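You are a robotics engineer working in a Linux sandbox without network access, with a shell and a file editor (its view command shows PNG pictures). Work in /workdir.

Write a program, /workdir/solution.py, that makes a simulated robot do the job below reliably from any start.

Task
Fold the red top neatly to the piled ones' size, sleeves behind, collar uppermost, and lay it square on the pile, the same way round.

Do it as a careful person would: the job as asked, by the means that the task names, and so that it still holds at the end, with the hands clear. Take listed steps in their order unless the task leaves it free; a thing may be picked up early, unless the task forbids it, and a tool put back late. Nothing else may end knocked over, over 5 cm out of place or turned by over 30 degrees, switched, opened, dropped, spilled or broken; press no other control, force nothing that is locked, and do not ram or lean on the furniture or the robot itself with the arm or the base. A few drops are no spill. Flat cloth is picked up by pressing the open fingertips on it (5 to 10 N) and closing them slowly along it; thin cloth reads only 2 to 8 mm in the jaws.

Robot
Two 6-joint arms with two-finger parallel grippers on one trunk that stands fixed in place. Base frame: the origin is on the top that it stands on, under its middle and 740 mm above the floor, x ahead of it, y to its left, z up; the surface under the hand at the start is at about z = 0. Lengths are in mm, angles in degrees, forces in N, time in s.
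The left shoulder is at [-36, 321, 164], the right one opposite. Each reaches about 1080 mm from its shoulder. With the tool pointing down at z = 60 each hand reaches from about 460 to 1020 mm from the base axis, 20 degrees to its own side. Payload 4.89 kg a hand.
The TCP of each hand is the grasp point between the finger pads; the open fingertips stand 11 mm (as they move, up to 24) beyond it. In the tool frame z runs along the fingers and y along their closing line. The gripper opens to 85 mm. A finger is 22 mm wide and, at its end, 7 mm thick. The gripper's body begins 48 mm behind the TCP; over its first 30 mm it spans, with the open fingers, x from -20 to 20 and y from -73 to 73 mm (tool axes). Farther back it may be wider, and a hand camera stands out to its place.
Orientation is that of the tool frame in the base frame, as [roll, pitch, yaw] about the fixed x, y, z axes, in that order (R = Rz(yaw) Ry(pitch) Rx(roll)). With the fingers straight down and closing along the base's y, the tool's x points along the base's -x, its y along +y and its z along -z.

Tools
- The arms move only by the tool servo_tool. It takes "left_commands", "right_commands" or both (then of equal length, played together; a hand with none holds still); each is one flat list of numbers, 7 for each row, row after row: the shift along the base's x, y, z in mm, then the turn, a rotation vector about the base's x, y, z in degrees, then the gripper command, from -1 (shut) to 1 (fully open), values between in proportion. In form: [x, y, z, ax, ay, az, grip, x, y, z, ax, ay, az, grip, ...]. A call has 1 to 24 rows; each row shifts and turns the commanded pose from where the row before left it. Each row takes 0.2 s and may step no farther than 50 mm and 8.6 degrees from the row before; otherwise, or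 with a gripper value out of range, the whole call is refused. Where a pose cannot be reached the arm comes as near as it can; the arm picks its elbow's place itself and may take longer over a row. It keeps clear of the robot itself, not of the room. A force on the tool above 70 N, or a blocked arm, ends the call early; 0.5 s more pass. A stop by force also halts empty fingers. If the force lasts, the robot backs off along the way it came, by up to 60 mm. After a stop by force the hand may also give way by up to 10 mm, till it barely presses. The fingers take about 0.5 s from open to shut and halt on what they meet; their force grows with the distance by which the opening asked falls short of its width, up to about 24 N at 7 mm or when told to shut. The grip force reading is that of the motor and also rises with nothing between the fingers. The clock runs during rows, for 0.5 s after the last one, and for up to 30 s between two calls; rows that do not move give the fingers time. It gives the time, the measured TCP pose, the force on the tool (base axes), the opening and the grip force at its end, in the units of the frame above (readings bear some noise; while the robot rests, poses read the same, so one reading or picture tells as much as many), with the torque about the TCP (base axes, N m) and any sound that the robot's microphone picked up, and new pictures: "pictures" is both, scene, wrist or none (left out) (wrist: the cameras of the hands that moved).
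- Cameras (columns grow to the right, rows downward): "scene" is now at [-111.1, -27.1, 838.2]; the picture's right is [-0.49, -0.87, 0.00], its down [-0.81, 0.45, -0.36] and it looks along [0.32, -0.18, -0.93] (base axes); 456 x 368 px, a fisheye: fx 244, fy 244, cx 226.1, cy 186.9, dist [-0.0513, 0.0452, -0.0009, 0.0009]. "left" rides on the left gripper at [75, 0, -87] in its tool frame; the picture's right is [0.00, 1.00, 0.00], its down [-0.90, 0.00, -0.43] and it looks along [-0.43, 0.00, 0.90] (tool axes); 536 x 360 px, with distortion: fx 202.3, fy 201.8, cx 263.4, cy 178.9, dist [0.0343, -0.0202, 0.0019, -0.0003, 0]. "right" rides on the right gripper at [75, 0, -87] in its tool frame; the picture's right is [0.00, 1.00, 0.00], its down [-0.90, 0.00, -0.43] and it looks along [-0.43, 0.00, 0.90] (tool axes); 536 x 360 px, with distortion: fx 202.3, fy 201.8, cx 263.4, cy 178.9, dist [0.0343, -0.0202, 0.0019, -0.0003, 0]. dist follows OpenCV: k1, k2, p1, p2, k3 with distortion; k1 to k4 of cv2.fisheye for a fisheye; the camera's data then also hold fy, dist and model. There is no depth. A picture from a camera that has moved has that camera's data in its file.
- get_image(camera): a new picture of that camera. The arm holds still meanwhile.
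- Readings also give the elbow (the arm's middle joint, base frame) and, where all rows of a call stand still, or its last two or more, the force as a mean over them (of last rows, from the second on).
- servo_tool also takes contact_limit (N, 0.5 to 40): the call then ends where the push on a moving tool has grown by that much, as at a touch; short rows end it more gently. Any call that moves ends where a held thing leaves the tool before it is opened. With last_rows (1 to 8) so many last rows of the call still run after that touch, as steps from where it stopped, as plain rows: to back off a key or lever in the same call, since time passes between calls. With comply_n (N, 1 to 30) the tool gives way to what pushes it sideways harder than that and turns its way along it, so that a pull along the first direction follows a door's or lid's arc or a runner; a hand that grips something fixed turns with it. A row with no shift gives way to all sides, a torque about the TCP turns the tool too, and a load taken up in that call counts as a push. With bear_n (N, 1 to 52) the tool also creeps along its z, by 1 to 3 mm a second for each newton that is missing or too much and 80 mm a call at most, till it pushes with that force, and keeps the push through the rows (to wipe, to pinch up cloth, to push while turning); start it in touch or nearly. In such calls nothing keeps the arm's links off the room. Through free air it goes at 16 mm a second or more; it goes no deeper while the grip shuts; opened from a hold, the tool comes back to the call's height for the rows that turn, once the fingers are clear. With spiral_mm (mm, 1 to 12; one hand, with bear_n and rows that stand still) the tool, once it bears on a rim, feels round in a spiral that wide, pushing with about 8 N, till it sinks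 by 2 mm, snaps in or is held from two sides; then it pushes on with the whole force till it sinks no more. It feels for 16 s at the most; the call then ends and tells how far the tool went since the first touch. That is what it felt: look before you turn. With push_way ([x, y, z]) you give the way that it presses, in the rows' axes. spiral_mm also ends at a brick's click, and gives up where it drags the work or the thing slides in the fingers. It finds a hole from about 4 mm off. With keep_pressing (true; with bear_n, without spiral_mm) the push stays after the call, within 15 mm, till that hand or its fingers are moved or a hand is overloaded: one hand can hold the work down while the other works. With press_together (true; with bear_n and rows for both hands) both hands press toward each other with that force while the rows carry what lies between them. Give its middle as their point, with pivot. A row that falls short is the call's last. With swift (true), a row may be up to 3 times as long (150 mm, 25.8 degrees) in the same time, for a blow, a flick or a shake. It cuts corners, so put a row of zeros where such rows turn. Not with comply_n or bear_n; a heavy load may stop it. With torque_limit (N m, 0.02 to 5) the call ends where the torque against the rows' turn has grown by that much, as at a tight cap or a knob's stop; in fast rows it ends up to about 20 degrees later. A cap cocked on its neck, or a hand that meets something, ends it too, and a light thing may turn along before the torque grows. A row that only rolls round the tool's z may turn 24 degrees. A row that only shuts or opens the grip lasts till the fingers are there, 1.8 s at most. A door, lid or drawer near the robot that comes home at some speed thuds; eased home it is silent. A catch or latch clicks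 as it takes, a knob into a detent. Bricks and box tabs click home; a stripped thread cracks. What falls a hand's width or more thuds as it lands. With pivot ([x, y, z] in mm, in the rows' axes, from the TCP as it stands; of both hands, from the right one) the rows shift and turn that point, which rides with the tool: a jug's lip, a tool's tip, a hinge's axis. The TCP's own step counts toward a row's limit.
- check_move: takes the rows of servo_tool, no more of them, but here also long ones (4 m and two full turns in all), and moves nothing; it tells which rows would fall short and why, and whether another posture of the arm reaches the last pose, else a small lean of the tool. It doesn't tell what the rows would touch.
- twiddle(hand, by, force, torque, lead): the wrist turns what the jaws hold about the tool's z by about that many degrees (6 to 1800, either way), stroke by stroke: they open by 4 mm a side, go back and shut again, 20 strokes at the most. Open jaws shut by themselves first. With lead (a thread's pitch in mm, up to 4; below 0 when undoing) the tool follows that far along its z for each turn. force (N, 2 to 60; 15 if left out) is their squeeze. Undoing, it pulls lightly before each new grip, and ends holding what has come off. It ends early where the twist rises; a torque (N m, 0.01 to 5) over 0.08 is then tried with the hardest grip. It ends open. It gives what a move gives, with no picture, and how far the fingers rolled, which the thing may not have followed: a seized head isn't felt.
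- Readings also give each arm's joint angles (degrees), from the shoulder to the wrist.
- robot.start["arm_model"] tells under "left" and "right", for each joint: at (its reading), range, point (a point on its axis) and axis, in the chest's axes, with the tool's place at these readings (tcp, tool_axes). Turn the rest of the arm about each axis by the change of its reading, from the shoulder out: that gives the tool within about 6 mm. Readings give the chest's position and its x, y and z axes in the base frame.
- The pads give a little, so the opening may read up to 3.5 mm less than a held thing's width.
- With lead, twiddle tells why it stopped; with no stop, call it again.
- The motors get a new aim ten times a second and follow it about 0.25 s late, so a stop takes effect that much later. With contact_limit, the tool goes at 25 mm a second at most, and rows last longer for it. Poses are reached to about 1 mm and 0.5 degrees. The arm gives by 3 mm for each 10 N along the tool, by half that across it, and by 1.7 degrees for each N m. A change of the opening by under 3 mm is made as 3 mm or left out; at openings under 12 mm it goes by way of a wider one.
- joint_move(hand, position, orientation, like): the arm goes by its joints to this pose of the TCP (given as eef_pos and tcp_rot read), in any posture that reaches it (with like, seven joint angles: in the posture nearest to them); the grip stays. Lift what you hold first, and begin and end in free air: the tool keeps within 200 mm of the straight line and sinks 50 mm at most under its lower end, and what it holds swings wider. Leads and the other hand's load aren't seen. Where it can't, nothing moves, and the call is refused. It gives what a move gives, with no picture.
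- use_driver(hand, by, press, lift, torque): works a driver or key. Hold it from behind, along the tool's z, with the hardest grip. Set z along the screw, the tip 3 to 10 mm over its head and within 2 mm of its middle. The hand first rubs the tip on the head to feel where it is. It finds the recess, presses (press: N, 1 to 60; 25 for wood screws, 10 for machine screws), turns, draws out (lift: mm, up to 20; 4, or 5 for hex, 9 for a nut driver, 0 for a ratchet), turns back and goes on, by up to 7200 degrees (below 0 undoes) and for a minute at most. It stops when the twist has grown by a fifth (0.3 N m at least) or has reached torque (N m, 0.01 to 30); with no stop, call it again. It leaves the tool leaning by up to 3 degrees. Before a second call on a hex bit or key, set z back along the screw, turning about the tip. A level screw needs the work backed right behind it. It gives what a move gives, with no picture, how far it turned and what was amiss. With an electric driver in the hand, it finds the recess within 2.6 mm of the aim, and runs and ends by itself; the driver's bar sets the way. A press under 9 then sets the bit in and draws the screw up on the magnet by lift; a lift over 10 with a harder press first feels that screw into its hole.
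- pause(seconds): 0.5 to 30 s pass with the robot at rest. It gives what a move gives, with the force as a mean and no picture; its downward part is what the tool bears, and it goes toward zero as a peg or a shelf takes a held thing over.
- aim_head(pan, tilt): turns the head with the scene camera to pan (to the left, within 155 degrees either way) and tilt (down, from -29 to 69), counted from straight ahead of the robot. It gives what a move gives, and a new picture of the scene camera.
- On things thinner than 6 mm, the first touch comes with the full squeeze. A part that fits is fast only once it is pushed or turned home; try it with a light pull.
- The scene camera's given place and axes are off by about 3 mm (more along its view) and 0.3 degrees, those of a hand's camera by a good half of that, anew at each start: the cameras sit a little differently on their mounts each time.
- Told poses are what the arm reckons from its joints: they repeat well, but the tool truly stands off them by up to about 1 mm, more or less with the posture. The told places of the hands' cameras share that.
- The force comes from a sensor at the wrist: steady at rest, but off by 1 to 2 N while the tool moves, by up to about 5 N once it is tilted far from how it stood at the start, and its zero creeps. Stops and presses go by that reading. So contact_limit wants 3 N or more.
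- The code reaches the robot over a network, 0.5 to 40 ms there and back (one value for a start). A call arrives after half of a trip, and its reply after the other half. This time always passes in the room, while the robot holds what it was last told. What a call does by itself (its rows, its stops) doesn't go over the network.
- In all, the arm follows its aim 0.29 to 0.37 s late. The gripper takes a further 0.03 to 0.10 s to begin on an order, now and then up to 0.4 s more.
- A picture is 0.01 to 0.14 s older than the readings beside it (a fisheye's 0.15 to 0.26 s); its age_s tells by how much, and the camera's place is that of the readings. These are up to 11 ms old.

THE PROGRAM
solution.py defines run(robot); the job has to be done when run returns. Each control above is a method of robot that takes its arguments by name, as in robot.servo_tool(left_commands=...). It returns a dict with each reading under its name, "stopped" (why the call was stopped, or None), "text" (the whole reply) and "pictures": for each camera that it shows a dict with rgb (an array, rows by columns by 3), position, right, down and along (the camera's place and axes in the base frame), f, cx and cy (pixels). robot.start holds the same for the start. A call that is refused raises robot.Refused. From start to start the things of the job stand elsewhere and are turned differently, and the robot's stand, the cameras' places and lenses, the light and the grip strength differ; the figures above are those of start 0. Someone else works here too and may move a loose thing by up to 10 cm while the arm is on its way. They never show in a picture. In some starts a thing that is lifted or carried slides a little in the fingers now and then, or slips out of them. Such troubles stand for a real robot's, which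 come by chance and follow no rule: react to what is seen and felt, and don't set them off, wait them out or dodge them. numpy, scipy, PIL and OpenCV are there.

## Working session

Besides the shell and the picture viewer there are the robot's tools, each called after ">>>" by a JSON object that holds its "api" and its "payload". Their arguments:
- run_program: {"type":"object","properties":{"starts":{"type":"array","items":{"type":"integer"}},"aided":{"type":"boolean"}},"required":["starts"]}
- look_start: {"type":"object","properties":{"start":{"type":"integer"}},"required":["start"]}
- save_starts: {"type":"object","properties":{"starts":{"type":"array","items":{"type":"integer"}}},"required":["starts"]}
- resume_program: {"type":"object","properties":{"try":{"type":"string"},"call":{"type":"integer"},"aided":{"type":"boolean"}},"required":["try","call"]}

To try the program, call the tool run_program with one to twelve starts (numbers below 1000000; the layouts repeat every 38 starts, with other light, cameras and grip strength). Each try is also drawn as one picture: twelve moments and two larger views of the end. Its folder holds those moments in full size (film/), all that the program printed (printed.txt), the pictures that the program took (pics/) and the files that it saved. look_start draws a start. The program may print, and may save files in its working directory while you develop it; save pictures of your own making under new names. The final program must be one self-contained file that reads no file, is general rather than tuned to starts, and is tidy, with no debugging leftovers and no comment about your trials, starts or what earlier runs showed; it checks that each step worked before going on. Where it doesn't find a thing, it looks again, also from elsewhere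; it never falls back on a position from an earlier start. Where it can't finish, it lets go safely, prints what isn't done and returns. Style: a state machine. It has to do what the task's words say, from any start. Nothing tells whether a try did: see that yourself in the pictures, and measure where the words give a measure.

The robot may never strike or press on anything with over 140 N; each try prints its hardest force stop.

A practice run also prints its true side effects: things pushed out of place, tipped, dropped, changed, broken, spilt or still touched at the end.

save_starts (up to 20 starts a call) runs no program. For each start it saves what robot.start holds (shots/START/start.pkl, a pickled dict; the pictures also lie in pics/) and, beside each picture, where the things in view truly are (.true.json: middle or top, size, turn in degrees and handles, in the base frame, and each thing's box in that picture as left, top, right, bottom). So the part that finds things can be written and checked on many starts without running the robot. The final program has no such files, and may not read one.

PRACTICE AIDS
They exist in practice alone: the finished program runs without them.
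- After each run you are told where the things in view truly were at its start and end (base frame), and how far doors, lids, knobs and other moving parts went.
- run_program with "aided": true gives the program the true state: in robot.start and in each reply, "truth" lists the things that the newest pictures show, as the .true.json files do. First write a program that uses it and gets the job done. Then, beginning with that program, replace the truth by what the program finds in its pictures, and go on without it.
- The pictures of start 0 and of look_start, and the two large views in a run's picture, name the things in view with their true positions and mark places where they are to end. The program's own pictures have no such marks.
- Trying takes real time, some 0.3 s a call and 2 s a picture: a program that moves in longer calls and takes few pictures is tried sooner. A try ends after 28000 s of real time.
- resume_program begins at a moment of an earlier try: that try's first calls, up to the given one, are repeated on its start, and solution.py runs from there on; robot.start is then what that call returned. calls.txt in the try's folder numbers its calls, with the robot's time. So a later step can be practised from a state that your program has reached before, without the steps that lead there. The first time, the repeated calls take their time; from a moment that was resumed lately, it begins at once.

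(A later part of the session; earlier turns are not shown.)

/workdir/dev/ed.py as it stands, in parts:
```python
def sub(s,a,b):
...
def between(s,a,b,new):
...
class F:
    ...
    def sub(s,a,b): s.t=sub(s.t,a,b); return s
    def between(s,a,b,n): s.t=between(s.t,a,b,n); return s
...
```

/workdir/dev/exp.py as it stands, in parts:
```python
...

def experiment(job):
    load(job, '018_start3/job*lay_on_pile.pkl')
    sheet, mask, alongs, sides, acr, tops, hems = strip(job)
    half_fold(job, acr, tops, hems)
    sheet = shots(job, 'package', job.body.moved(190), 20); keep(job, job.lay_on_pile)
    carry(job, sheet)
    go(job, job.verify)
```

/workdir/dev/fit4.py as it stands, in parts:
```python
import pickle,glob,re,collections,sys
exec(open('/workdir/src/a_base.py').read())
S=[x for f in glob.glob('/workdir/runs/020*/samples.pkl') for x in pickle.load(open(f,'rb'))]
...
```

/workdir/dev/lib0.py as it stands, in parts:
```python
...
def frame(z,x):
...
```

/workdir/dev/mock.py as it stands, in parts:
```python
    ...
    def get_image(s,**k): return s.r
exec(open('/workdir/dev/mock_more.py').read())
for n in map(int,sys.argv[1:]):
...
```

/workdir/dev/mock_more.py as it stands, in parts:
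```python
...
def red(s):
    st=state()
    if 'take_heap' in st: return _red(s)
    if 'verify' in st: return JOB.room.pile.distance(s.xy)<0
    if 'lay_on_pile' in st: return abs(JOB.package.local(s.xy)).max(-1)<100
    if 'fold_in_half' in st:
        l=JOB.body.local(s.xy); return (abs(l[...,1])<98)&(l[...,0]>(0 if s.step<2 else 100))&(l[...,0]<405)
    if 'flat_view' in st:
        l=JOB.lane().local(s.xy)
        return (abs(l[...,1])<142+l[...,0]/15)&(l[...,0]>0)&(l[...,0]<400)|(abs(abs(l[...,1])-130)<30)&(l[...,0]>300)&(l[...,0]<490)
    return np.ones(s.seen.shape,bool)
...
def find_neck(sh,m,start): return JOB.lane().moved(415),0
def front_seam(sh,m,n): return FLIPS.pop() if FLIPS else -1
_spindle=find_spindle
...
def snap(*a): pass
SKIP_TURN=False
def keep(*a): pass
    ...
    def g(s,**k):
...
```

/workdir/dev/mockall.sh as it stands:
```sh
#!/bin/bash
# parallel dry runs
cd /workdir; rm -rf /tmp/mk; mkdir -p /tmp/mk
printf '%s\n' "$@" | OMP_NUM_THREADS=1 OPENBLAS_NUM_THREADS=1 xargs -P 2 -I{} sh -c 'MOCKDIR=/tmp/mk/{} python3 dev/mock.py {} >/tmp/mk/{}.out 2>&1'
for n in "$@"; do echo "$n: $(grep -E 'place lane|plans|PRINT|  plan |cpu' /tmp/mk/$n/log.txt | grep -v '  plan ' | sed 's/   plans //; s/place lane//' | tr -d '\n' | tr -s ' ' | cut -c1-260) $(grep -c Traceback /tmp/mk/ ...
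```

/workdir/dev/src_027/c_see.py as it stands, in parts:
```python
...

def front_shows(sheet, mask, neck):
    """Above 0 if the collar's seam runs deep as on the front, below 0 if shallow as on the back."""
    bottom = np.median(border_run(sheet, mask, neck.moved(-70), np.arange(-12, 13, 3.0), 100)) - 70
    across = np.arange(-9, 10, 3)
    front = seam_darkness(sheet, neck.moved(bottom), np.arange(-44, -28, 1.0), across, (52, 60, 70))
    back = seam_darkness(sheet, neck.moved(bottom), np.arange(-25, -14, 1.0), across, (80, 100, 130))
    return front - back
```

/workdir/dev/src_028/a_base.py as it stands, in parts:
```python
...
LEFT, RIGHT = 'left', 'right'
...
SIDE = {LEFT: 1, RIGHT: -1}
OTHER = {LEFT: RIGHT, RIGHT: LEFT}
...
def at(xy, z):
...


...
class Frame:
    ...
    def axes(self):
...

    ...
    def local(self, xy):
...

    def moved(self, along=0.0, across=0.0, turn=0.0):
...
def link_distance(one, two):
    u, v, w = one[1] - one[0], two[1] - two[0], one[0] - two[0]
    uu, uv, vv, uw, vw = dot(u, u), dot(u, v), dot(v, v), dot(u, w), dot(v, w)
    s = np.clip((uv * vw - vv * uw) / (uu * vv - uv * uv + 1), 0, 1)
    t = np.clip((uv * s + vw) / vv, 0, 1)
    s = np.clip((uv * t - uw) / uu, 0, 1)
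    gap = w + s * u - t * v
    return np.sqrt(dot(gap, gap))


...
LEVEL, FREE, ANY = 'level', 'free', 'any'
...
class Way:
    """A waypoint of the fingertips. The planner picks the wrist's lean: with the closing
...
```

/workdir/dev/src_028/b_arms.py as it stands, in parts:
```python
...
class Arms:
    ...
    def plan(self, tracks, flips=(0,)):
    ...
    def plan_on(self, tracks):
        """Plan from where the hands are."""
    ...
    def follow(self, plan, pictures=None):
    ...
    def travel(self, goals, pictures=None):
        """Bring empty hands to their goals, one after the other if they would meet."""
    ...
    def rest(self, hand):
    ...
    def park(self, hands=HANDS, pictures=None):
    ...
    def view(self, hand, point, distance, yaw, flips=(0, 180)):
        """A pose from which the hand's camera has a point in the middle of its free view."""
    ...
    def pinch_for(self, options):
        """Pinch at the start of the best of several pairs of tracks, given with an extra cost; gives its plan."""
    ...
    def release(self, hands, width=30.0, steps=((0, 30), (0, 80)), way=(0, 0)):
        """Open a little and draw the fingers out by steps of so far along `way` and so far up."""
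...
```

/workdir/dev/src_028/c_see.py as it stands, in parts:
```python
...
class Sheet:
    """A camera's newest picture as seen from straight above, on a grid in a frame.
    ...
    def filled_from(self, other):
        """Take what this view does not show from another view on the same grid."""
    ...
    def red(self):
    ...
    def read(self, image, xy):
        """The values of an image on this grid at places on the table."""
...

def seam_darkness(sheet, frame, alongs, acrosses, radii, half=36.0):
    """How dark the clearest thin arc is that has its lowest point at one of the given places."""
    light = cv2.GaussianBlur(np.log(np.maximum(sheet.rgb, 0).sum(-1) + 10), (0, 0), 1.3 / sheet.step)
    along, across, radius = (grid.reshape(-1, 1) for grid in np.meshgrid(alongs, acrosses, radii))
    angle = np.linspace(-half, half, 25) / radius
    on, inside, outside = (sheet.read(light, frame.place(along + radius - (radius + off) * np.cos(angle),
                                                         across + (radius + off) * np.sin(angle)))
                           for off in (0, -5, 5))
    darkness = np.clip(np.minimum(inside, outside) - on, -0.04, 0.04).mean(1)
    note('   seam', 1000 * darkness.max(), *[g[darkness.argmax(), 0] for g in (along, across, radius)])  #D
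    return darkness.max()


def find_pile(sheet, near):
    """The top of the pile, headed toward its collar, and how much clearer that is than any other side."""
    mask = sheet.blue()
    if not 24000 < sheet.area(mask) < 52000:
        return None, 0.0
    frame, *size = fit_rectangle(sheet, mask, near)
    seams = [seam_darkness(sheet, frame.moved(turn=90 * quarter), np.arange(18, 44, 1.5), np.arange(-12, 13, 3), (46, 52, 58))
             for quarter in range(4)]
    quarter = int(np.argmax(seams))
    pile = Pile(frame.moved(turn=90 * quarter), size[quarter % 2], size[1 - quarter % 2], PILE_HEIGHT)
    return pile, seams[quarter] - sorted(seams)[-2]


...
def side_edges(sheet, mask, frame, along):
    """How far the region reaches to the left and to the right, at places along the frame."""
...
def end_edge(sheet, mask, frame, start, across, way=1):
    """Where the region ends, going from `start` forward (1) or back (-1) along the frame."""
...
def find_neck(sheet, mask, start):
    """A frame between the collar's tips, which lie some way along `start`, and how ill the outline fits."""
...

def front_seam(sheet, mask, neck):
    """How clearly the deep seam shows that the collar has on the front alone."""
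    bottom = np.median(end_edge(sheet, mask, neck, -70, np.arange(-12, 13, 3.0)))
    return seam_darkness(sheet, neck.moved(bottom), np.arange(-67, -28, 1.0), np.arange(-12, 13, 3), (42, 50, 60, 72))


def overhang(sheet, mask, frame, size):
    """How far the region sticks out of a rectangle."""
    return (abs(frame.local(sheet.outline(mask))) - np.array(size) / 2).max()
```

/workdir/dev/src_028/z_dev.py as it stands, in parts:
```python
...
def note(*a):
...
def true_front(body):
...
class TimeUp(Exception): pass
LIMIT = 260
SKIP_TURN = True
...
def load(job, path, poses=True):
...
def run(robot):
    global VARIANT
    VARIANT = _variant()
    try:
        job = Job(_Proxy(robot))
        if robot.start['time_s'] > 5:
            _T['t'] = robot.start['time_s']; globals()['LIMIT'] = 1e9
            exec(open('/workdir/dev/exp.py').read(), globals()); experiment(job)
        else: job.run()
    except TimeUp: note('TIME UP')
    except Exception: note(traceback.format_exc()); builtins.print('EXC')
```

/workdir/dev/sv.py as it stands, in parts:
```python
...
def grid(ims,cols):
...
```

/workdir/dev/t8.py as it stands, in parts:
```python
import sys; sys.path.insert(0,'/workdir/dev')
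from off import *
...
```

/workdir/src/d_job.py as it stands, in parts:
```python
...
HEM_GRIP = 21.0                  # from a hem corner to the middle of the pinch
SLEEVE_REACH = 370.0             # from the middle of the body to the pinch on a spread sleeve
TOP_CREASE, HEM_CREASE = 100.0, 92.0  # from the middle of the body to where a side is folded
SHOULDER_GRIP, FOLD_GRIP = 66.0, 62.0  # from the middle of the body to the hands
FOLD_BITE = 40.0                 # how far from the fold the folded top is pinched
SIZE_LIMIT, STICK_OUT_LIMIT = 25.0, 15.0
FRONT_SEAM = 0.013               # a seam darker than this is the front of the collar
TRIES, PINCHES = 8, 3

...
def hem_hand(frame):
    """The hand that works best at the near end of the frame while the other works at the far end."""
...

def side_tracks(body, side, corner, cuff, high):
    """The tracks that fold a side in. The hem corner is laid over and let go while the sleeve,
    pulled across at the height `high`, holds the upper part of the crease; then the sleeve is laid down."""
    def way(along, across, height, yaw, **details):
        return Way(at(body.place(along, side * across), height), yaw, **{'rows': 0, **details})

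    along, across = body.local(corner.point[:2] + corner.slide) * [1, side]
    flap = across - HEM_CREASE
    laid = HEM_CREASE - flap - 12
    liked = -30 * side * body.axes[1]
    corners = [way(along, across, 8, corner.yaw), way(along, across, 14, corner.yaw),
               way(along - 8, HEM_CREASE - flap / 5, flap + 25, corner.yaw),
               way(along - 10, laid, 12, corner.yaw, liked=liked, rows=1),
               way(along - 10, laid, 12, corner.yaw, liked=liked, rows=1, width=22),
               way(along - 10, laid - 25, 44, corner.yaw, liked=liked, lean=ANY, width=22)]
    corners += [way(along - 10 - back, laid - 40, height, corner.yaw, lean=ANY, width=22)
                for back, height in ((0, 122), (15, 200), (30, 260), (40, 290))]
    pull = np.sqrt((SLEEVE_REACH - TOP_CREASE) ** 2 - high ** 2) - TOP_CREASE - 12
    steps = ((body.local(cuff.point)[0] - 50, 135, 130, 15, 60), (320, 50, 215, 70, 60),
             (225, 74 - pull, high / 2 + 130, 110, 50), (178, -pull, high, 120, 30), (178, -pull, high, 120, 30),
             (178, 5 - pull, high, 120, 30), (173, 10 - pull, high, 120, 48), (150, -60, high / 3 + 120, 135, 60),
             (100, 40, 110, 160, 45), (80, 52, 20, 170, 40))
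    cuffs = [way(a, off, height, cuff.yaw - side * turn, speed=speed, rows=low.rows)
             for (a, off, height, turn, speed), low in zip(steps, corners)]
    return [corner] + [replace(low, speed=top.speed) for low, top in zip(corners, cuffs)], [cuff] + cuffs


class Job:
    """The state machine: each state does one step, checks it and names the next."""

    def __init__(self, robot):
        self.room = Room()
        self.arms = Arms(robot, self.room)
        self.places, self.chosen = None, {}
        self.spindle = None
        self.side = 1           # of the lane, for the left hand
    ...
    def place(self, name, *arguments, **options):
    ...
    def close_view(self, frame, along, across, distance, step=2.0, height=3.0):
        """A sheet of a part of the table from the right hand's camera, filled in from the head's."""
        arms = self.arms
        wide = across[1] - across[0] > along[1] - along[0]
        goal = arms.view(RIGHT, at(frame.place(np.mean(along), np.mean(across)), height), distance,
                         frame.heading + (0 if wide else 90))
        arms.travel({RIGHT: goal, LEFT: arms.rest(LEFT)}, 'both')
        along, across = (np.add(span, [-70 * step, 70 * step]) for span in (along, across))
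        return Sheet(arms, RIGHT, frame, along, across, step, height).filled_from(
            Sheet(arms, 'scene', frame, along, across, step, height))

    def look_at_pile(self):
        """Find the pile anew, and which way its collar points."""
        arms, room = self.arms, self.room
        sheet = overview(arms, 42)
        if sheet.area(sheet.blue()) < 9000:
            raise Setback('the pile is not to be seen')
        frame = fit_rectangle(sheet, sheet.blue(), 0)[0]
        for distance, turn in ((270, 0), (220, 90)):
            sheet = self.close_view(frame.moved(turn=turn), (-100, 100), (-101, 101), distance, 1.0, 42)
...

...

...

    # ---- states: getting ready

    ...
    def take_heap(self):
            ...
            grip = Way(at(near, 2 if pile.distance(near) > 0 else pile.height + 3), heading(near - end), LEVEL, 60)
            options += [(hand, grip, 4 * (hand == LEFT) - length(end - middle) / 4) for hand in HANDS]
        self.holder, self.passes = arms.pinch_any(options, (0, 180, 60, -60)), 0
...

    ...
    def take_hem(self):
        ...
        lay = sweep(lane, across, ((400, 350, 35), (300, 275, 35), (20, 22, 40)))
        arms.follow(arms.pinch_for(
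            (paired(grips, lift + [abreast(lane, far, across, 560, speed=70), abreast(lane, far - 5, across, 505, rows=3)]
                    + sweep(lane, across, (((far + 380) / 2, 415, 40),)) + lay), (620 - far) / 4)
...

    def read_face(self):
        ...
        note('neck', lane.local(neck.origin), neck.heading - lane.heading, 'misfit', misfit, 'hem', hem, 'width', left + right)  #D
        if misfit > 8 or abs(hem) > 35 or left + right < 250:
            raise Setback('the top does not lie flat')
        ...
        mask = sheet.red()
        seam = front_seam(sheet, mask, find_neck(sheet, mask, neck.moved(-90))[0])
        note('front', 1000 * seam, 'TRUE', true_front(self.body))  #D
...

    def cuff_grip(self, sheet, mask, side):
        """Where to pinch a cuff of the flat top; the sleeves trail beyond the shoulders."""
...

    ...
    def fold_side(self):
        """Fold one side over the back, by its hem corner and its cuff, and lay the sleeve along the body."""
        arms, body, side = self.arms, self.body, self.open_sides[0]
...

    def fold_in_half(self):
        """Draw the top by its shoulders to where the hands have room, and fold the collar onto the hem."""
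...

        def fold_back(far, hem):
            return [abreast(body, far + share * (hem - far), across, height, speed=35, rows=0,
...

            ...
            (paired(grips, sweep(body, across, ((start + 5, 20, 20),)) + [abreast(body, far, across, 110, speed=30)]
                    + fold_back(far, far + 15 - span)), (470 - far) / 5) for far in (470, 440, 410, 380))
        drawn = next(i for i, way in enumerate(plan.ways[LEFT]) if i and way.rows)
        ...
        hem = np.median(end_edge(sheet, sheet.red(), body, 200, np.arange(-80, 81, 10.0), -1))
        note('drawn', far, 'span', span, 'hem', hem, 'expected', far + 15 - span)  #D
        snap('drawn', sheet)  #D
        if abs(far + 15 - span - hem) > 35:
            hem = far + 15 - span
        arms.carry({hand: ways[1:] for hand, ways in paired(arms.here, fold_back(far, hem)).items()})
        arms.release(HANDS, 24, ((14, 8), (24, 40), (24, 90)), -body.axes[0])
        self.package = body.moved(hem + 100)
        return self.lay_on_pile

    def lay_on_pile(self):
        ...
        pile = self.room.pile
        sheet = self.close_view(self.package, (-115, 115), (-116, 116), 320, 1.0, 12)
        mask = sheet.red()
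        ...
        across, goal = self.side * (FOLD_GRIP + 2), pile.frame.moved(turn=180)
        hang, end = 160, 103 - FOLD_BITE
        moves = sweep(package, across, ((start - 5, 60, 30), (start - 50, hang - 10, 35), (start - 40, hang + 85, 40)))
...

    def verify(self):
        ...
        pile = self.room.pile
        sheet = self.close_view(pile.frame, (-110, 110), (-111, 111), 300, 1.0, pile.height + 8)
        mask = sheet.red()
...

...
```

```bash
cd /workdir; cat > /tmp/ed4.py <<'EOF'
import sys; sys.path.insert(0,'/workdir/dev')
from ed import *
with F('src/a_base.py') as f:
    f.sub('/ (uu * vv - uv * uv + 1), 0, 1)','/ np.maximum(uu * vv - uv * uv, 1), 0, 1)')
with F('src/c_see.py') as f:
    f.between('def seam_darkness','def find_pile','''def find_seam(sheet, frame, alongs, radii, half):
    """The clearest thin arc whose lowest point lies so far along the frame: how dark it is,
    and how much darker than the band above it the cloth is beyond that band."""
    light = cv2.GaussianBlur(np.log(np.maximum(sheet.rgb, 0).sum(-1) + 10), (0, 0), 1.25 / sheet.step)
    along, across, radius = (grid.reshape(-1, 1) for grid in np.meshgrid(alongs, np.arange(-12, 13, 3), radii))
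    angle = np.linspace(-half, half, 25) / radius
    below, on, above, band, beyond = (
        sheet.read(light, frame.place(along + radius - (radius - off) * np.cos(angle), across + (radius - off) * np.sin(angle)))
        for off in (-4.5, 0, 4.5, 10, 20))
    darkness = np.clip(np.minimum(above, below) - on, -0.04, 0.04).mean(1)
    best = darkness.argmax()
    note('   seam', 1000 * darkness.max(), *[g[darkness.argmax(), 0] for g in (along, across, radius)], 1000 * (band - beyond)[best, 6:-6].mean())  #D
    return darkness[best], (band - beyond)[best, 6:-6].mean()


''')
    f.sub('''seam_darkness(sheet, frame.moved(turn=90 * quarter), np.arange(18, 44, 1.5), np.arange(-12, 13, 3), (46, 52, 58))''',
          '''find_seam(sheet, frame.moved(turn=90 * quarter), np.arange(18, 44, 1.5), (46, 52, 58), 36)[0]''')
    f.between('def front_seam','def overhang','''def front_shows(sheet, mask, neck):
    """Whether the collar shows its front: a deep seam, the band above it and the dark opening above that."""
    bottom = np.median(end_edge(sheet, mask, neck, -70, np.arange(-12, 13, 3.0)))
    seam, opening = find_seam(sheet, neck.moved(bottom), np.arange(-60, -25, 1.0), (66, 76, 88), 44)
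    return seam > 0.009 and opening > 0.04


''')
with F('src/d_job.py') as f:
    f.sub('''FRONT_SEAM = 0.013               # a seam darker than this is the front of the collar
''','')
    f.sub('''SLEEVE_REACH = 370.0             # from the middle of the body to the pinch on a spread sleeve
TOP_CREASE, HEM_CREASE = 100.0, 92.0''','''SLEEVE_REACH = 350.0             # from the middle of the body to the pinch on a sleeve, at the least
TOP_CREASE, HEM_CREASE = 94.0, 88.0''')
    f.between('def side_tracks','class Job:','''def side_tracks(body, side, corner, cuff, high):
    """The tracks that lay a hem corner over and pull that side's sleeve across, at the height `high`."""
    def way(along, across, height, yaw, speed):
        return Way(at(body.place(along, side * across), height), yaw, speed=speed, rows=0)

    along, across = body.local(corner.point[:2] + corner.slide) * [1, side]
    flap = across - HEM_CREASE
    pull = np.sqrt((SLEEVE_REACH - TOP_CREASE) ** 2 - high ** 2) - TOP_CREASE - 12
    steps = (((along, across, 8), (body.local(cuff.point)[0] - 50, 135, 130), 15, 60),
             ((along, across, 14), (320, 50, 215), 70, 60),
             ((along - 8, HEM_CREASE - flap / 5, flap + 25), (235, 74 - pull, high / 2 + 130), 110, 50),
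             ((along - 10, HEM_CREASE - flap - 12, 12), (185, -pull, high), 120, 30))
    corners = [way(*place, corner.yaw, speed) for place, _, _, speed in steps]
    corners[-1].liked = -30 * side * body.axes[1]
    return [corner] + corners, [cuff] + [way(*place, cuff.yaw - side * turn, speed) for _, place, turn, speed in steps]


''')
    f.between('''        """A sheet of a part of the table from the right''','''    def look_at_pile''','''        """A sheet of a part of the table from a free hand's camera, filled in from the head's."""
        arms = self.arms
        hand = LEFT if RIGHT in arms.holding else RIGHT
        wide = across[1] - across[0] > along[1] - along[0]
        goals = {hand: arms.view(hand, at(frame.place(np.mean(along), np.mean(across)), height), distance,
                                 frame.heading + (0 if wide else 90))}
        arms.travel(goals if arms.holding else {**goals, LEFT: arms.rest(LEFT)}, 'both')
        along, across = (np.add(span, [-70 * step, 70 * step]) for span in (along, across))
        return Sheet(arms, hand, frame, along, across, step, height).filled_from(
            Sheet(arms, 'scene', frame, along, across, step, height))

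''')
    f.sub('''4 * (hand == LEFT) - length''','''8 * (SIDE[hand] != self.side) - length''')
    f.sub('misfit > 8 or abs(hem) > 35','misfit > 12 or abs(hem) > 42')
    f.between('''        seam = front_seam''','''    def cuff_grip''','''        front = front_shows(sheet, mask, find_neck(sheet, mask, neck.moved(-90))[0])
        note('front', front, 'TRUE', true_front(self.body))  #D
        snap('neck', sheet)  #D
        if SKIP_TURN: front = False  #D
        self.open_sides = [-1, 1]
        return self.turn_over if front else self.fold_side

''')
    f.sub('''"""Fold one side over the back, by its hem corner and its cuff, and lay the sleeve along the body."""''','''"""Fold one side over the back, by its hem corner and its cuff."""''')
    f.between('''        arms.follow(arms.pinch_for(
            (dict(zip((low''','''    def fold_in_half''','''        low = hem_hand(body)
        arms.follow(arms.pinch_for(
            (dict(zip((low, OTHER[low]), side_tracks(body, side, corner, cuff, high))), high / 3) for high in (90, 170)))
        arms.release([low], 22, ((25, 32), (40, 110)), -side * body.axes[1])
        self.holder = OTHER[low]
        return self.draw_crease

    def draw_crease(self):
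        """Pull the sleeve on across the back till the crease has rolled to its place."""
        arms, body, side, hand = self.arms, self.body, self.open_sides[0], self.holder
        for _ in range(4):
            sheet = self.close_view(body, (200, 400), sorted((side * 50, side * 150)), 270, 1.5, 8)
            snap('crease', sheet)  #D
            edges = side_edges(sheet, sheet.red(), body, np.arange(230, 361, 10.0))[int(side < 0)]
            armpit, shoulder = np.median(edges[:5]) - TOP_CREASE, np.median(edges[-5:]) - TOP_CREASE
            start = arms.here[hand]
            along, across = body.local(start.point) * [1, side]
            note('crease', side, edges, 'cuff', along, across, start.point[2])  #D
            if armpit < 4 and shoulder < 9:
                break
            shift = np.clip(2.5 * (armpit - shoulder), max(-35, 130 - along), min(35, 230 - along))
            gain = np.clip(armpit + 0.15 * shift, 0, 30)
            span = np.hypot(TOP_CREASE + armpit - across, start.point[2]) + gain
            plans = [(arms.plan_on({hand: [replace(start, lean=FREE, speed=22, point=at(body.place(
                along + shift, side * (TOP_CREASE + armpit - gain - np.sqrt(span ** 2 - high ** 2))), high))]}), high)
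                for high in np.minimum(start.point[2] + [0, 50, 100], 210)]
            arms.follow(min(plans, key=lambda option: option[0].cost + option[1] / 8)[0])
        return self.lay_sleeve

    def lay_sleeve(self):
        """Lay the sleeve across the back and down the other side, where the last pinch will hold it too."""
        arms, body, side, hand = self.arms, self.body, self.open_sides.pop(0), self.holder
        arms.park([OTHER[hand]])
        start = arms.here[hand]
        steps = ((215, 95, 140, 0, 40), (195, 72, 115, 0.4, 35), (140, 62, 65, 0.8, 30), (90, 55, 18, 1, 30))
        arms.follow(min((arms.plan_on({hand: [
            Way(at(body.place(along, -side * across), height), start.yaw - side * share * turn, speed=speed, rows=0)
            for along, across, height, share, speed in steps]}) for turn in (55, 0)), key=lambda plan: plan.cost - 3 * (plan.ways[hand][-1].yaw != start.yaw)))
        arms.release([hand], 50)
        return self.fold_side if self.open_sides else self.fold_in_half

''')
    f.sub('''far + 15 - span)), (470''','''far + 40 - span - beyond)), (470''')
    f.sub('''        def fold_back(far, hem):''','''        beyond = np.clip(380 - span, 0, 30)

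        def fold_back(far, hem):''')
    f.sub("""'expected', far + 15 - span)""","""'expected', far + 40 - span)""")
    f.sub('''        if abs(far + 15 - span - hem) > 35:
            hem = far + 15 - span
''','''        if abs(far + 40 - span - hem) > 30:
            hem = far + 40 - span
''')
    f.sub('fold_back(far, hem)).items()','fold_back(far, hem - beyond)).items()')
    f.sub('body.moved(hem + 100)','body.moved(hem - beyond + 88)')
    f.sub('hang, end = 160, 103 - FOLD_BITE','hang, end = 160, 77')
    f.sub('(-116, 116), 320,','(-116, 116), 350,')
    f.sub('(-111, 111), 300, 1.0, pile.height + 8)','(-111, 111), 360, 1.0, pile.height + 8)')
with F('dev/mock_more.py') as f:
    f.sub('def front_seam(sh,m,n): return FLIPS.pop() if FLIPS else -1','def front_shows(sh,m,n): return FLIPS.pop() if FLIPS else False')
    f.sub("    if 'flat_view' in st:","""    if 'draw_crease' in st:
        l=JOB.body.local(s.xy); p=JOB.arms.here[JOB.holder].point; c=abs(JOB.body.local(p)[1]); R=395; e=(R*R-c*c-p[2]**2)/(2*(R+c))
        return (abs(l[...,1])<e)&(l[...,0]>0)&(l[...,0]<400)
    if 'flat_view' in st:""")
open('/workdir/dev/exp.py','w').write('''
def experiment(job):
    import glob
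    m=re.search(r'start(\\d+)',os.getcwd()).group(1)
    f=sorted(glob.glob('/workdir/runs/028_start%s/job*fold_side.pkl'%m))[int(os.environ.get('K',{'2':2,'22':2}.get(m,0)))]
    state=load(job,f[len('/workdir/runs/'):])
    while state:
        note('STATE',state.__name__); keep(job,state); state=state()
''')
EOF
python3 /tmp/ed4.py && python3 dev/build.py; dev/mockall.sh 1 2 22 3; grep -E 'crease|  plan ' /tmp/mk/22/log.txt /tmp/mk/1/log.txt | cut -c1-180; for n in 2 22 1 13; do grep -B2 'STATE fold_side' runs/028_start$n/log.txt | grep -E '^#' | cut -c1-30; grep -B8 'STATE fold_side' runs/028_start$n/log.txt | grep -E '^#' | cut -c1-22 | tr '\n' ' '; echo; done
```

```text
1781 lines
1:  1 [140. 240.] -52.5 3[(17, 17)][(38, 19)][(35, 21)][(4, 19)][(13, 14)]cpu 15.0 0
2:  1 [ 140. -260.] 60.0 12 -1 [400. 160.] -120.0 15[(20, 19)][(46, 13)][(45, 13)][(6, 16)][(12, 18)]cpu 19.0 0
22:  1 [ 140. -240.] 60.0 13 -1 [340. 200.] -112.5 14[(17, 17)][(44, 10)][(44, 16)][(7, 18)][(11, 21)]cpu 18.6 0
3:  1 [ 120. -260.] 52.5 16 -1 [ 160. -280.] 82.5 21[(15, 11)][(40, 14)][(42, 19)][(5, 11)][(9, 18)]cpu 17.6 0
/tmp/mk/22/log.txt:  plan 356 -20 -20.1 wrist/upper right 14 16 [-111.  305.  166.] [39. -7.] [ 79.  31.  81. 112. 130. -91.]
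/tmp/mk/22/log.txt:STATE draw_crease
/tmp/mk/22/log.txt:crease -1 [124. 124. 124. 124. 124. 124. 124. 124. 124. 124. 124. 124. 124. 124.] cuff 185.0 -133.7 90.0
/tmp/mk/22/log.txt:crease -1 [93. 93. 93. 93. 93. 93. 93. 93. 93. 93. 93. 93. 93. 93.] cuff 185.0 -174.6 140.0
/tmp/mk/22/log.txt:STATE draw_crease
/tmp/mk/22/log.txt:  plan 133 3 3.2 knuckle/knuckle right 2 7 [ 195. -166.  120.] [-34.  46.] [ 70.   1. 125.  86.  46.   5.]
/tmp/mk/22/log.txt:crease 1 [123. 123. 123. 123. 123. 123. 123. 123. 123. 123. 123. 123. 123. 123.] cuff 185.0 -133.7 90.0
/tmp/mk/22/log.txt:  plan 277 -2 -1.9 knuckle/knuckle right 3 9 [285.  31. 135.] [-49.  -6.] [ 67.   9. 131. 170.  49. -35.]
/tmp/mk/22/log.txt:crease 1 [95. 95. 95. 95. 95. 95. 95. 95. 95. 95. 95. 95. 95. 95.] cuff 185.0 -193.2 90.0
/tmp/mk/22/log.txt:  plan 506 -12 -11.8 fingers/knuckle right 3 11 [240. -79. 213.] [-68. -13.] [ 73.  -1. 148. 197.  34.  68.]
/tmp/mk/1/log.txt:  plan 412 -27 -26.5 wrist/upper right 13 15 [-81. 275. 166.] [39. -7.] [ 76.  27.  87. 111. 130. -95.]
/tmp/mk/1/log.txt:STATE draw_crease
/tmp/mk/1/log.txt:crease -1 [124. 124. 124. 124. 124. 124. 124. 124. 124. 124. 124. 124. 124. 124.] cuff 185.0 -133.7 90.0
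/tmp/mk/1/log.txt:crease -1 [94. 94. 94. 94. 94. 94. 94. 94. 94. 94. 94. 94. 94. 94.] cuff 185.0 -195.2 90.0
/tmp/mk/1/log.txt:  plan 213 -4 -4.3 fingers/body left 5 11 [341. 234. 249.] [-38.  13.] [ -0. -54. 145. 130. 102.  23.]
/tmp/mk/1/log.txt:STATE draw_crease
/tmp/mk/1/log.txt:crease 1 [123. 123. 123. 123. 123. 123. 123. 123. 123. 123. 123. 123. 123. 123.] cuff 185.0 -133.7 90.0
/tmp/mk/1/log.txt:crease 1 [95. 95. 95. 95. 95. 95. 95. 95. 95. 95. 95. 95. 95. 95.] cuff 185.0 -172.4 140.0
#45 servo4 t=125.0 r=1569 [ 21
#90 servo4 t=243.0 r=3573 [ 21
#38 servo10 t=102.4 r= #39 servo5 t=104.5 r=1 #42 servo5 t=116.2 r=1 #43 servo24 t=121.8 r= #44 servo5 t=123.5 r=1 #45 servo4 t=125.0 r=1 #83 servo10 t=220.2 r= #84 servo5 t=222.3 r=3 #88 servo24 t=239.8 r= #89 servo5 t=241.5 r=3 #90 servo4 t=243.0 r=3 
#45 servo4 t=120.2 r=1506 [ 20
#91 servo4 t=239.8 r=3399 [ 21
#38 servo10 t=99.9 r=1 #39 servo5 t=101.8 r=1 #43 servo24 t=116.7 r= #44 servo7 t=118.8 r=1 #45 servo4 t=120.2 r=1 #84 servo10 t=217.9 r= #85 servo5 t=219.8 r=3 #88 servo5 t=231.5 r=3 #89 servo24 t=236.9 r= #90 servo4 t=238.3 r=3 #91 servo4 t=239.8 r=3 
#46 servo4 t=114.9 r=1464 [130
#39 servo8 t=93.0 r=12 #40 servo5 t=95.0 r=12 #43 servo5 t=106.4 r=1 #44 servo24 t=111.9 r= #45 servo4 t=113.4 r=1 #46 servo4 t=114.9 r=1 
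#44 servo4 t=121.8 r=1543 [ 20
#90 servo4 t=247.5 r=3528 [ 21
#37 servo10 t=98.6 r=1 #38 servo5 t=100.8 r=1 #41 servo5 t=113.0 r=1 #42 servo24 t=118.5 r= #43 servo5 t=120.2 r=1 #44 servo4 t=121.8 r=1 #83 servo10 t=224.8 r= #84 servo5 t=226.8 r=3 #87 servo5 t=238.5 r=3 #88 servo24 t=244.2 r= #89 servo5 t=245.9 r=3 #90 servo4 t=247.5 r=3 
```

```bash
cd /workdir; cat > /tmp/ed5.py <<'EOF'
import sys; sys.path.insert(0,'/workdir/dev')
from ed import *
with F('src/d_job.py') as f:
    f.between('''        for _ in range(4):
            sheet = self.close_view(body, (200, 400)''','''            start = arms.here[hand]
            along, across''','''        arms.park([OTHER[hand]], 'scene')
        for _ in range(4):
            armpit, shoulder = self.crease(side) - TOP_CREASE
''')
    f.sub("note('crease', side, edges, 'cuff',","note('crease', side, armpit, shoulder, 'cuff',")
    f.sub("option[0].cost + option[1] / 8)[0])","option[0].cost + option[1] / 8)[0], 'scene')")
    f.sub('''    # ---- states: getting ready''','''    def crease(self, side):
        """How far from the middle a side is creased, at the armpit and at the shoulder."""
        along, across = (220, 370), sorted((side * 50, side * 150))
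        sheet = Sheet(self.arms, 'scene', self.body, along, across, 2, 8)
        if sheet.seen.mean() < 0.97:
            sheet = self.close_view(self.body, along, across, 270, 1.5, 8)
        edges = 56 + side_edges(sheet, sheet.red(), self.body.moved(across=56 * side), np.arange(230, 361, 10.0))[int(side < 0)]
        snap('crease', sheet if sheet.step < 2 else Sheet(self.arms, 'scene', self.body, (0, 450), (-250, 250), 2, 8))  #D
        note('   edges', sheet.step, edges)  #D
        return np.array([np.median(edges[:5]), np.median(edges[-5:])])

    # ---- states: getting ready''')
EOF
python3 /tmp/ed5.py && python3 dev/build.py; dev/mockall.sh 1 22; grep -E 'edges|  plan ' /tmp/mk/22/log.txt /tmp/mk/1/log.txt | cut -c1-100; sed -n '78,90p' runs/028_start22/calls.txt | cut -c1-100;  grep -E '^#(8[0-9]) |STATE' runs/028_start22/log.txt | tail -20 | cut -c1-60; ls runs/028_start22/*.pkl | tail -8
```

```text
1790 lines
1:  1 [140. 240.] -52.5 3[(17, 17)][(38, 19)][(35, 21)][(4, 19)][(13, 14)]cpu 15.6 0
22:  1 [ 140. -240.] 60.0 13 -1 [340. 200.] -112.5 14[(17, 17)][(44, 10)][(44, 16)][(7, 18)][(11, 21)]cpu 18.5 0
/tmp/mk/22/log.txt:  plan 356 -20 -20.1 wrist/upper right 14 16 [-111.  305.  166.] [39. -7.] [ 79. 
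/tmp/mk/22/log.txt:   edges 1.5 [124. 124. 124. 124. 124. 124. 124. 124. 124. 124. 124. 124. 124. 12
/tmp/mk/22/log.txt:   edges 2 [93. 93. 93. 93. 93. 93. 93. 93. 93. 93. 93. 93. 93. 93.]
/tmp/mk/22/log.txt:   edges 2 [123. 123. 123. 123. 123. 123. 123. 123. 123. 123. 123. 123. 123. 123.
/tmp/mk/22/log.txt:   edges 2 [95. 95. 95. 95. 95. 95. 95. 95. 95. 95. 95. 95. 95. 95.]
/tmp/mk/1/log.txt:  plan 412 -27 -26.5 wrist/upper right 13 15 [-81. 275. 166.] [39. -7.] [ 76.  27.
/tmp/mk/1/log.txt:   edges 2 [123. 123. 123. 123. 123. 123. 123. 123. 123. 123. 123. 123. 123. 123.]
/tmp/mk/1/log.txt:   edges 2 [95. 95. 95. 95. 95. 95. 95. 95. 95. 95. 95. 95. 95. 95.]
/tmp/mk/1/log.txt:   edges 1.5 [123. 123. 123. 123. 123. 123. 123. 123. 123. 123. 123. 123. 123. 123
/tmp/mk/1/log.txt:   edges 1.5 [95. 95. 95. 95. 95. 95. 95. 95. 95. 95. 95. 95. 95. 95.]
78 197.5 s servo_tool
79 202.1 s servo_tool
80 204.1 s servo_tool
81 209.6 s servo_tool
82 213.5 s servo_tool
83 214.9 s servo_tool
84 217.9 s servo_tool
85 219.8 s servo_tool
86 221.7 s servo_tool
87 225.0 s servo_tool
88 231.5 s servo_tool
89 236.9 s servo_tool
90 238.3 s servo_tool
STATE start_over
STATE take_heap
STATE hand_over
STATE hand_over
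STATE stretch
STATE take_hem
#80 servo4 t=204.1 r=2897 [304. 131.  27.] w2.2 f[-1.  0.  7
#81 servo24 t=209.6 r=2996 [269. 217. 414.] w2.2 f[ 0.  1. -
#82 servo15 t=213.5 r=3063 [  56. -154.   45.] w2.2 f[-0.  0
#83 servo4 t=214.9 r=3079 [  64. -140.  136.] w30.3 f[-0. -0
STATE read_face
#84 servo10 t=217.9 r=3086 [451. 469. 353.] w30.3 f[ 0.  0. 
#85 servo5 t=219.8 r=3091 [451. 469. 353.] w30.3 f[-0. -0. -
STATE fold_side
#86 servo5 t=221.7 r=3096 [451. 469. 353.] w30.3 f[-0.  0.  
#87 servo7 t=225.0 r=3101 [496. 104.  45.] w64.4 f[0. 0. 1.]
#88 servo5 t=231.5 r=3180 [496. 105.  26.] w5.9 f[ 0.  0. -0
#89 servo24 t=236.9 r=3326 [ 181. -123.  168.] w4.8 f[-0.  0
STATE fold_side
STATE fold_in_half
runs/028_start22/job_0152.4_hand_over.pkl
runs/028_start22/job_0163.5_hand_over.pkl
runs/028_start22/job_0183.3_stretch.pkl
runs/028_start22/job_0195.5_take_hem.pkl
runs/028_start22/job_0214.9_read_face.pkl
runs/028_start22/job_0219.8_fold_side.pkl
runs/028_start22/job_0239.8_fold_side.pkl
runs/028_start22/job_0260.5_fold_in_half.pkl
```

```bash
cd /workdir; sed -i 's/^LIMIT = 260/LIMIT = 215/' src/z_dev.py; python3 dev/build.py
```

```text
1790 lines
```

>>> {"api": "run_program", "payload": {"starts": [1,2,14,22,26,0], "aided": true}}

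```text
start 1: the program ran to its end; ended at 208 s after 78 calls; force stops 0; side effects: none; picture: runs/029_start1/film.png
truly, at the start (base frame, mm): red thermal top middle [305.0, -30.0, 27.0], its own corners (two of the hem, then the upper outer ends) [[400.0, -45.0, 2.0], [171.0, -29.0, 4.0], [259.0, -5.0, 1.0], [321.0, -23.0, 1.0]], the middle of its top edge [242.0, -95.0, 2.0], 16% lying open; folded blue thermal top middle [568.0, -310.0, 39.0], turned 118.0 degrees; folded green thermal top middle [574.0, -319.0, 13.0], turned 115.0 degrees
truly, at the end (base frame, mm): red thermal top middle [583.0, -299.0, 68.0], its own corners (two of the hem, then the upper outer ends) [[535.0, -271.0, 57.0], [571.0, -390.0, 71.0], [453.0, -269.0, 63.0], [609.0, -352.0, 69.0]], the middle of its top edge [506.0, -412.0, 65.0], 23% lying open; folded blue thermal top middle [568.0, -310.0, 39.0], turned 118.0 degrees; folded green thermal top middle [574.0, -319.0, 13.0], turned 115.0 degrees

start 2: the program ran to its end; ended at 164 s after 65 calls; force stops 0; side effects: none; picture: runs/029_start2/film.png
truly, at the start (base frame, mm): red thermal top middle [295.0, 11.0, 27.0], its own corners (two of the hem, then the upper outer ends) [[382.0, -30.0, 2.0], [167.0, 51.0, 4.0], [258.0, 49.0, 1.0], [312.0, 14.0, 1.0]], the middle of its top edge [216.0, -32.0, 2.0], 16% lying open; folded blue thermal top middle [490.0, -193.0, 39.0], turned 113.0 degrees; folded green thermal top middle [495.0, -203.0, 13.0], turned 110.0 degrees
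truly, at the end (base frame, mm): red thermal top middle [235.0, -108.0, 12.0], its own corners (two of the hem, then the upper outer ends) [[96.0, -178.0, 8.0], [323.0, -209.0, 5.0], [290.0, -74.0, 12.0], [364.0, -10.0, 15.0]], the middle of its top edge [318.0, 77.0, 17.0], 38% lying open; folded blue thermal top middle [490.0, -193.0, 39.0], turned 113.0 degrees; folded green thermal top middle [495.0, -203.0, 13.0], turned 110.0 degrees
fold_side: a move was stopped: the arm fell short
hand_over: the right hand finds no way
let_go: the right hand finds no way
take_heap: the right hand finds no way
take_heap: the right hand finds no way
take_heap: the right hand finds no way
take_heap: the right hand finds no way
take_heap: the right hand finds no way
take_heap: the right hand finds no way
Not done: the top is not folded on the pile.

start 14: the program ran to its end; ended at 148 s after 64 calls; force stops 0; side effects: none; picture: runs/029_start14/film.png
truly, at the start (base frame, mm): red thermal top middle [182.0, -59.0, 27.0], its own corners (two of the hem, then the upper outer ends) [[235.0, -140.0, 2.0], [94.0, 41.0, 4.0], [170.0, -8.0, 1.0], [199.0, -66.0, 1.0]], the middle of its top edge [92.0, -55.0, 2.0], 16% lying open; folded blue thermal top middle [433.0, -285.0, 39.0], turned 138.0 degrees; folded green thermal top middle [452.0, -285.0, 13.0], turned 135.0 degrees
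truly, at the end (base frame, mm): red thermal top middle [218.0, -113.0, 10.0], its own corners (two of the hem, then the upper outer ends) [[329.0, -222.0, 2.0], [109.0, -184.0, 6.0], [350.0, -41.0, 21.0], [241.0, 59.0, 19.0]], the middle of its top edge [361.0, 19.0, 2.0], 43% lying open; folded blue thermal top middle [433.0, -285.0, 39.0], turned 138.0 degrees; folded green thermal top middle [452.0, -285.0, 13.0], turned 135.0 degrees
draw_crease: the right hand finds no way
hand_over: the right hand finds no way
let_go: the right hand finds no way
take_heap: the right hand finds no way
take_heap: the right hand finds no way
take_heap: the right hand finds no way
take_heap: the right hand finds no way
take_heap: the right hand finds no way
take_heap: the right hand finds no way
Not done: the top is not folded on the pile.

start 22: the program ran to its end; ended at 216 s after 89 calls; force stops 0; side effects: thermal top is still touched; picture: runs/029_start22/film.png
truly, at the start (base frame, mm): red thermal top middle [247.0, -18.0, 27.0], its own corners (two of the hem, then the upper outer ends) [[332.0, -63.0, 2.0], [121.0, 26.0, 4.0], [212.0, 21.0, 1.0], [265.0, -16.0, 1.0]], the middle of its top edge [167.0, -58.0, 2.0], 16% lying open; folded blue thermal top middle [446.0, -233.0, 39.0], turned 135.0 degrees; folded green thermal top middle [462.0, -236.0, 13.0], turned 133.0 degrees
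truly, at the end (base frame, mm): red thermal top middle [202.0, 16.0, 9.0], its own corners (two of the hem, then the upper outer ends) [[92.0, -143.0, 16.0], [109.0, 203.0, 2.0], [254.0, 181.0, 5.0], [239.0, -150.0, 3.0]], the middle of its top edge [294.0, 14.0, 6.0], 44% lying open; folded blue thermal top middle [446.0, -233.0, 39.0], turned 135.0 degrees; folded green thermal top middle [462.0, -236.0, 13.0], turned 133.0 degrees
fold_side: a move was stopped: the arm fell short
hand_over: the right hand finds no way
let_go: the right hand finds no way

start 26: the program ran to its end; ended at 216 s after 88 calls; force stops 0; side effects: none; picture: runs/029_start26/film.png
truly, at the start (base frame, mm): red thermal top middle [297.0, 8.0, 27.0], its own corners (two of the hem, then the upper outer ends) [[392.0, -8.0, 2.0], [163.0, 12.0, 4.0], [251.0, 34.0, 1.0], [313.0, 16.0, 1.0]], the middle of its top edge [233.0, -55.0, 2.0], 16% lying open; folded blue thermal top middle [509.0, -155.0, 39.0], turned 113.0 degrees; folded green thermal top middle [514.0, -165.0, 13.0], turned 111.0 degrees
truly, at the end (base frame, mm): red thermal top middle [182.0, -1.0, 11.0], its own corners (two of the hem, then the upper outer ends) [[123.0, -188.0, 14.0], [131.0, 149.0, 16.0], [219.0, 172.0, 1.0], [215.0, -151.0, 3.0]], the middle of its top edge [252.0, 6.0, 6.0], 39% lying open; folded blue thermal top middle [509.0, -155.0, 39.0], turned 113.0 degrees; folded green thermal top middle [514.0, -165.0, 13.0], turned 111.0 degrees; star knob middle [-113.0, 113.0, 12.0], turned 135.0 degrees
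fold_side: a move was stopped: the arm fell short
hand_over: the right hand finds no way
let_go: the right hand finds no way

start 0: the program ran to its end; ended at 220 s after 82 calls; force stops 0; side effects: thermal top is still touched; picture: runs/029_start0/film.png
truly, at the start (base frame, mm): red thermal top middle [183.0, -75.0, 27.0], its own corners (two of the hem, then the upper outer ends) [[136.0, 9.0, 2.0], [264.0, -181.0, 4.0], [191.0, -127.0, 1.0], [167.0, -67.0, 1.0]], the middle of its top edge [272.0, -85.0, 2.0], 16% lying open; dust guard middle [412.0, -560.0, 46.0], turned -90.0 degrees; clamp disc middle [400.0, -660.0, 6.0], turned -90.0 degrees; leaflet middle [688.0, -750.0, 133.0], turned -90.0 degrees; star knob middle [400.0, -460.0, 12.0], turned -90.0 degrees; brush stand middle [260.0, -590.0, 66.0], turned -90.0 degrees; folded blue thermal top middle [266.0, 172.0, 39.0], turned -80.0 degrees; folded green thermal top middle [248.0, 186.0, 13.0], turned -83.0 degrees; new brush drum middle [370.0, -950.0, 35.0], turned -90.0 degrees
truly, at the end (base frame, mm): red thermal top middle [115.0, 69.0, 157.0], its own corners (two of the hem, then the upper outer ends) [[44.0, 204.0, 552.0], [229.0, -161.0, 4.0], [136.0, 35.0, 1.0], [13.0, 192.0, 237.0]], the middle of its top edge [38.0, 137.0, 74.0], 24% lying open; dust guard middle [412.0, -560.0, 46.0], turned -90.0 degrees; star knob middle [400.0, -460.0, 12.0], turned -90.0 degrees; clamp disc middle [400.0, -660.0, 6.0], turned -90.0 degrees; brush stand middle [260.0, -590.0, 66.0], turned -90.0 degrees
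choose_places: the left hand finds no way
lay_on_pile: the folded top is not the size of the pile
```

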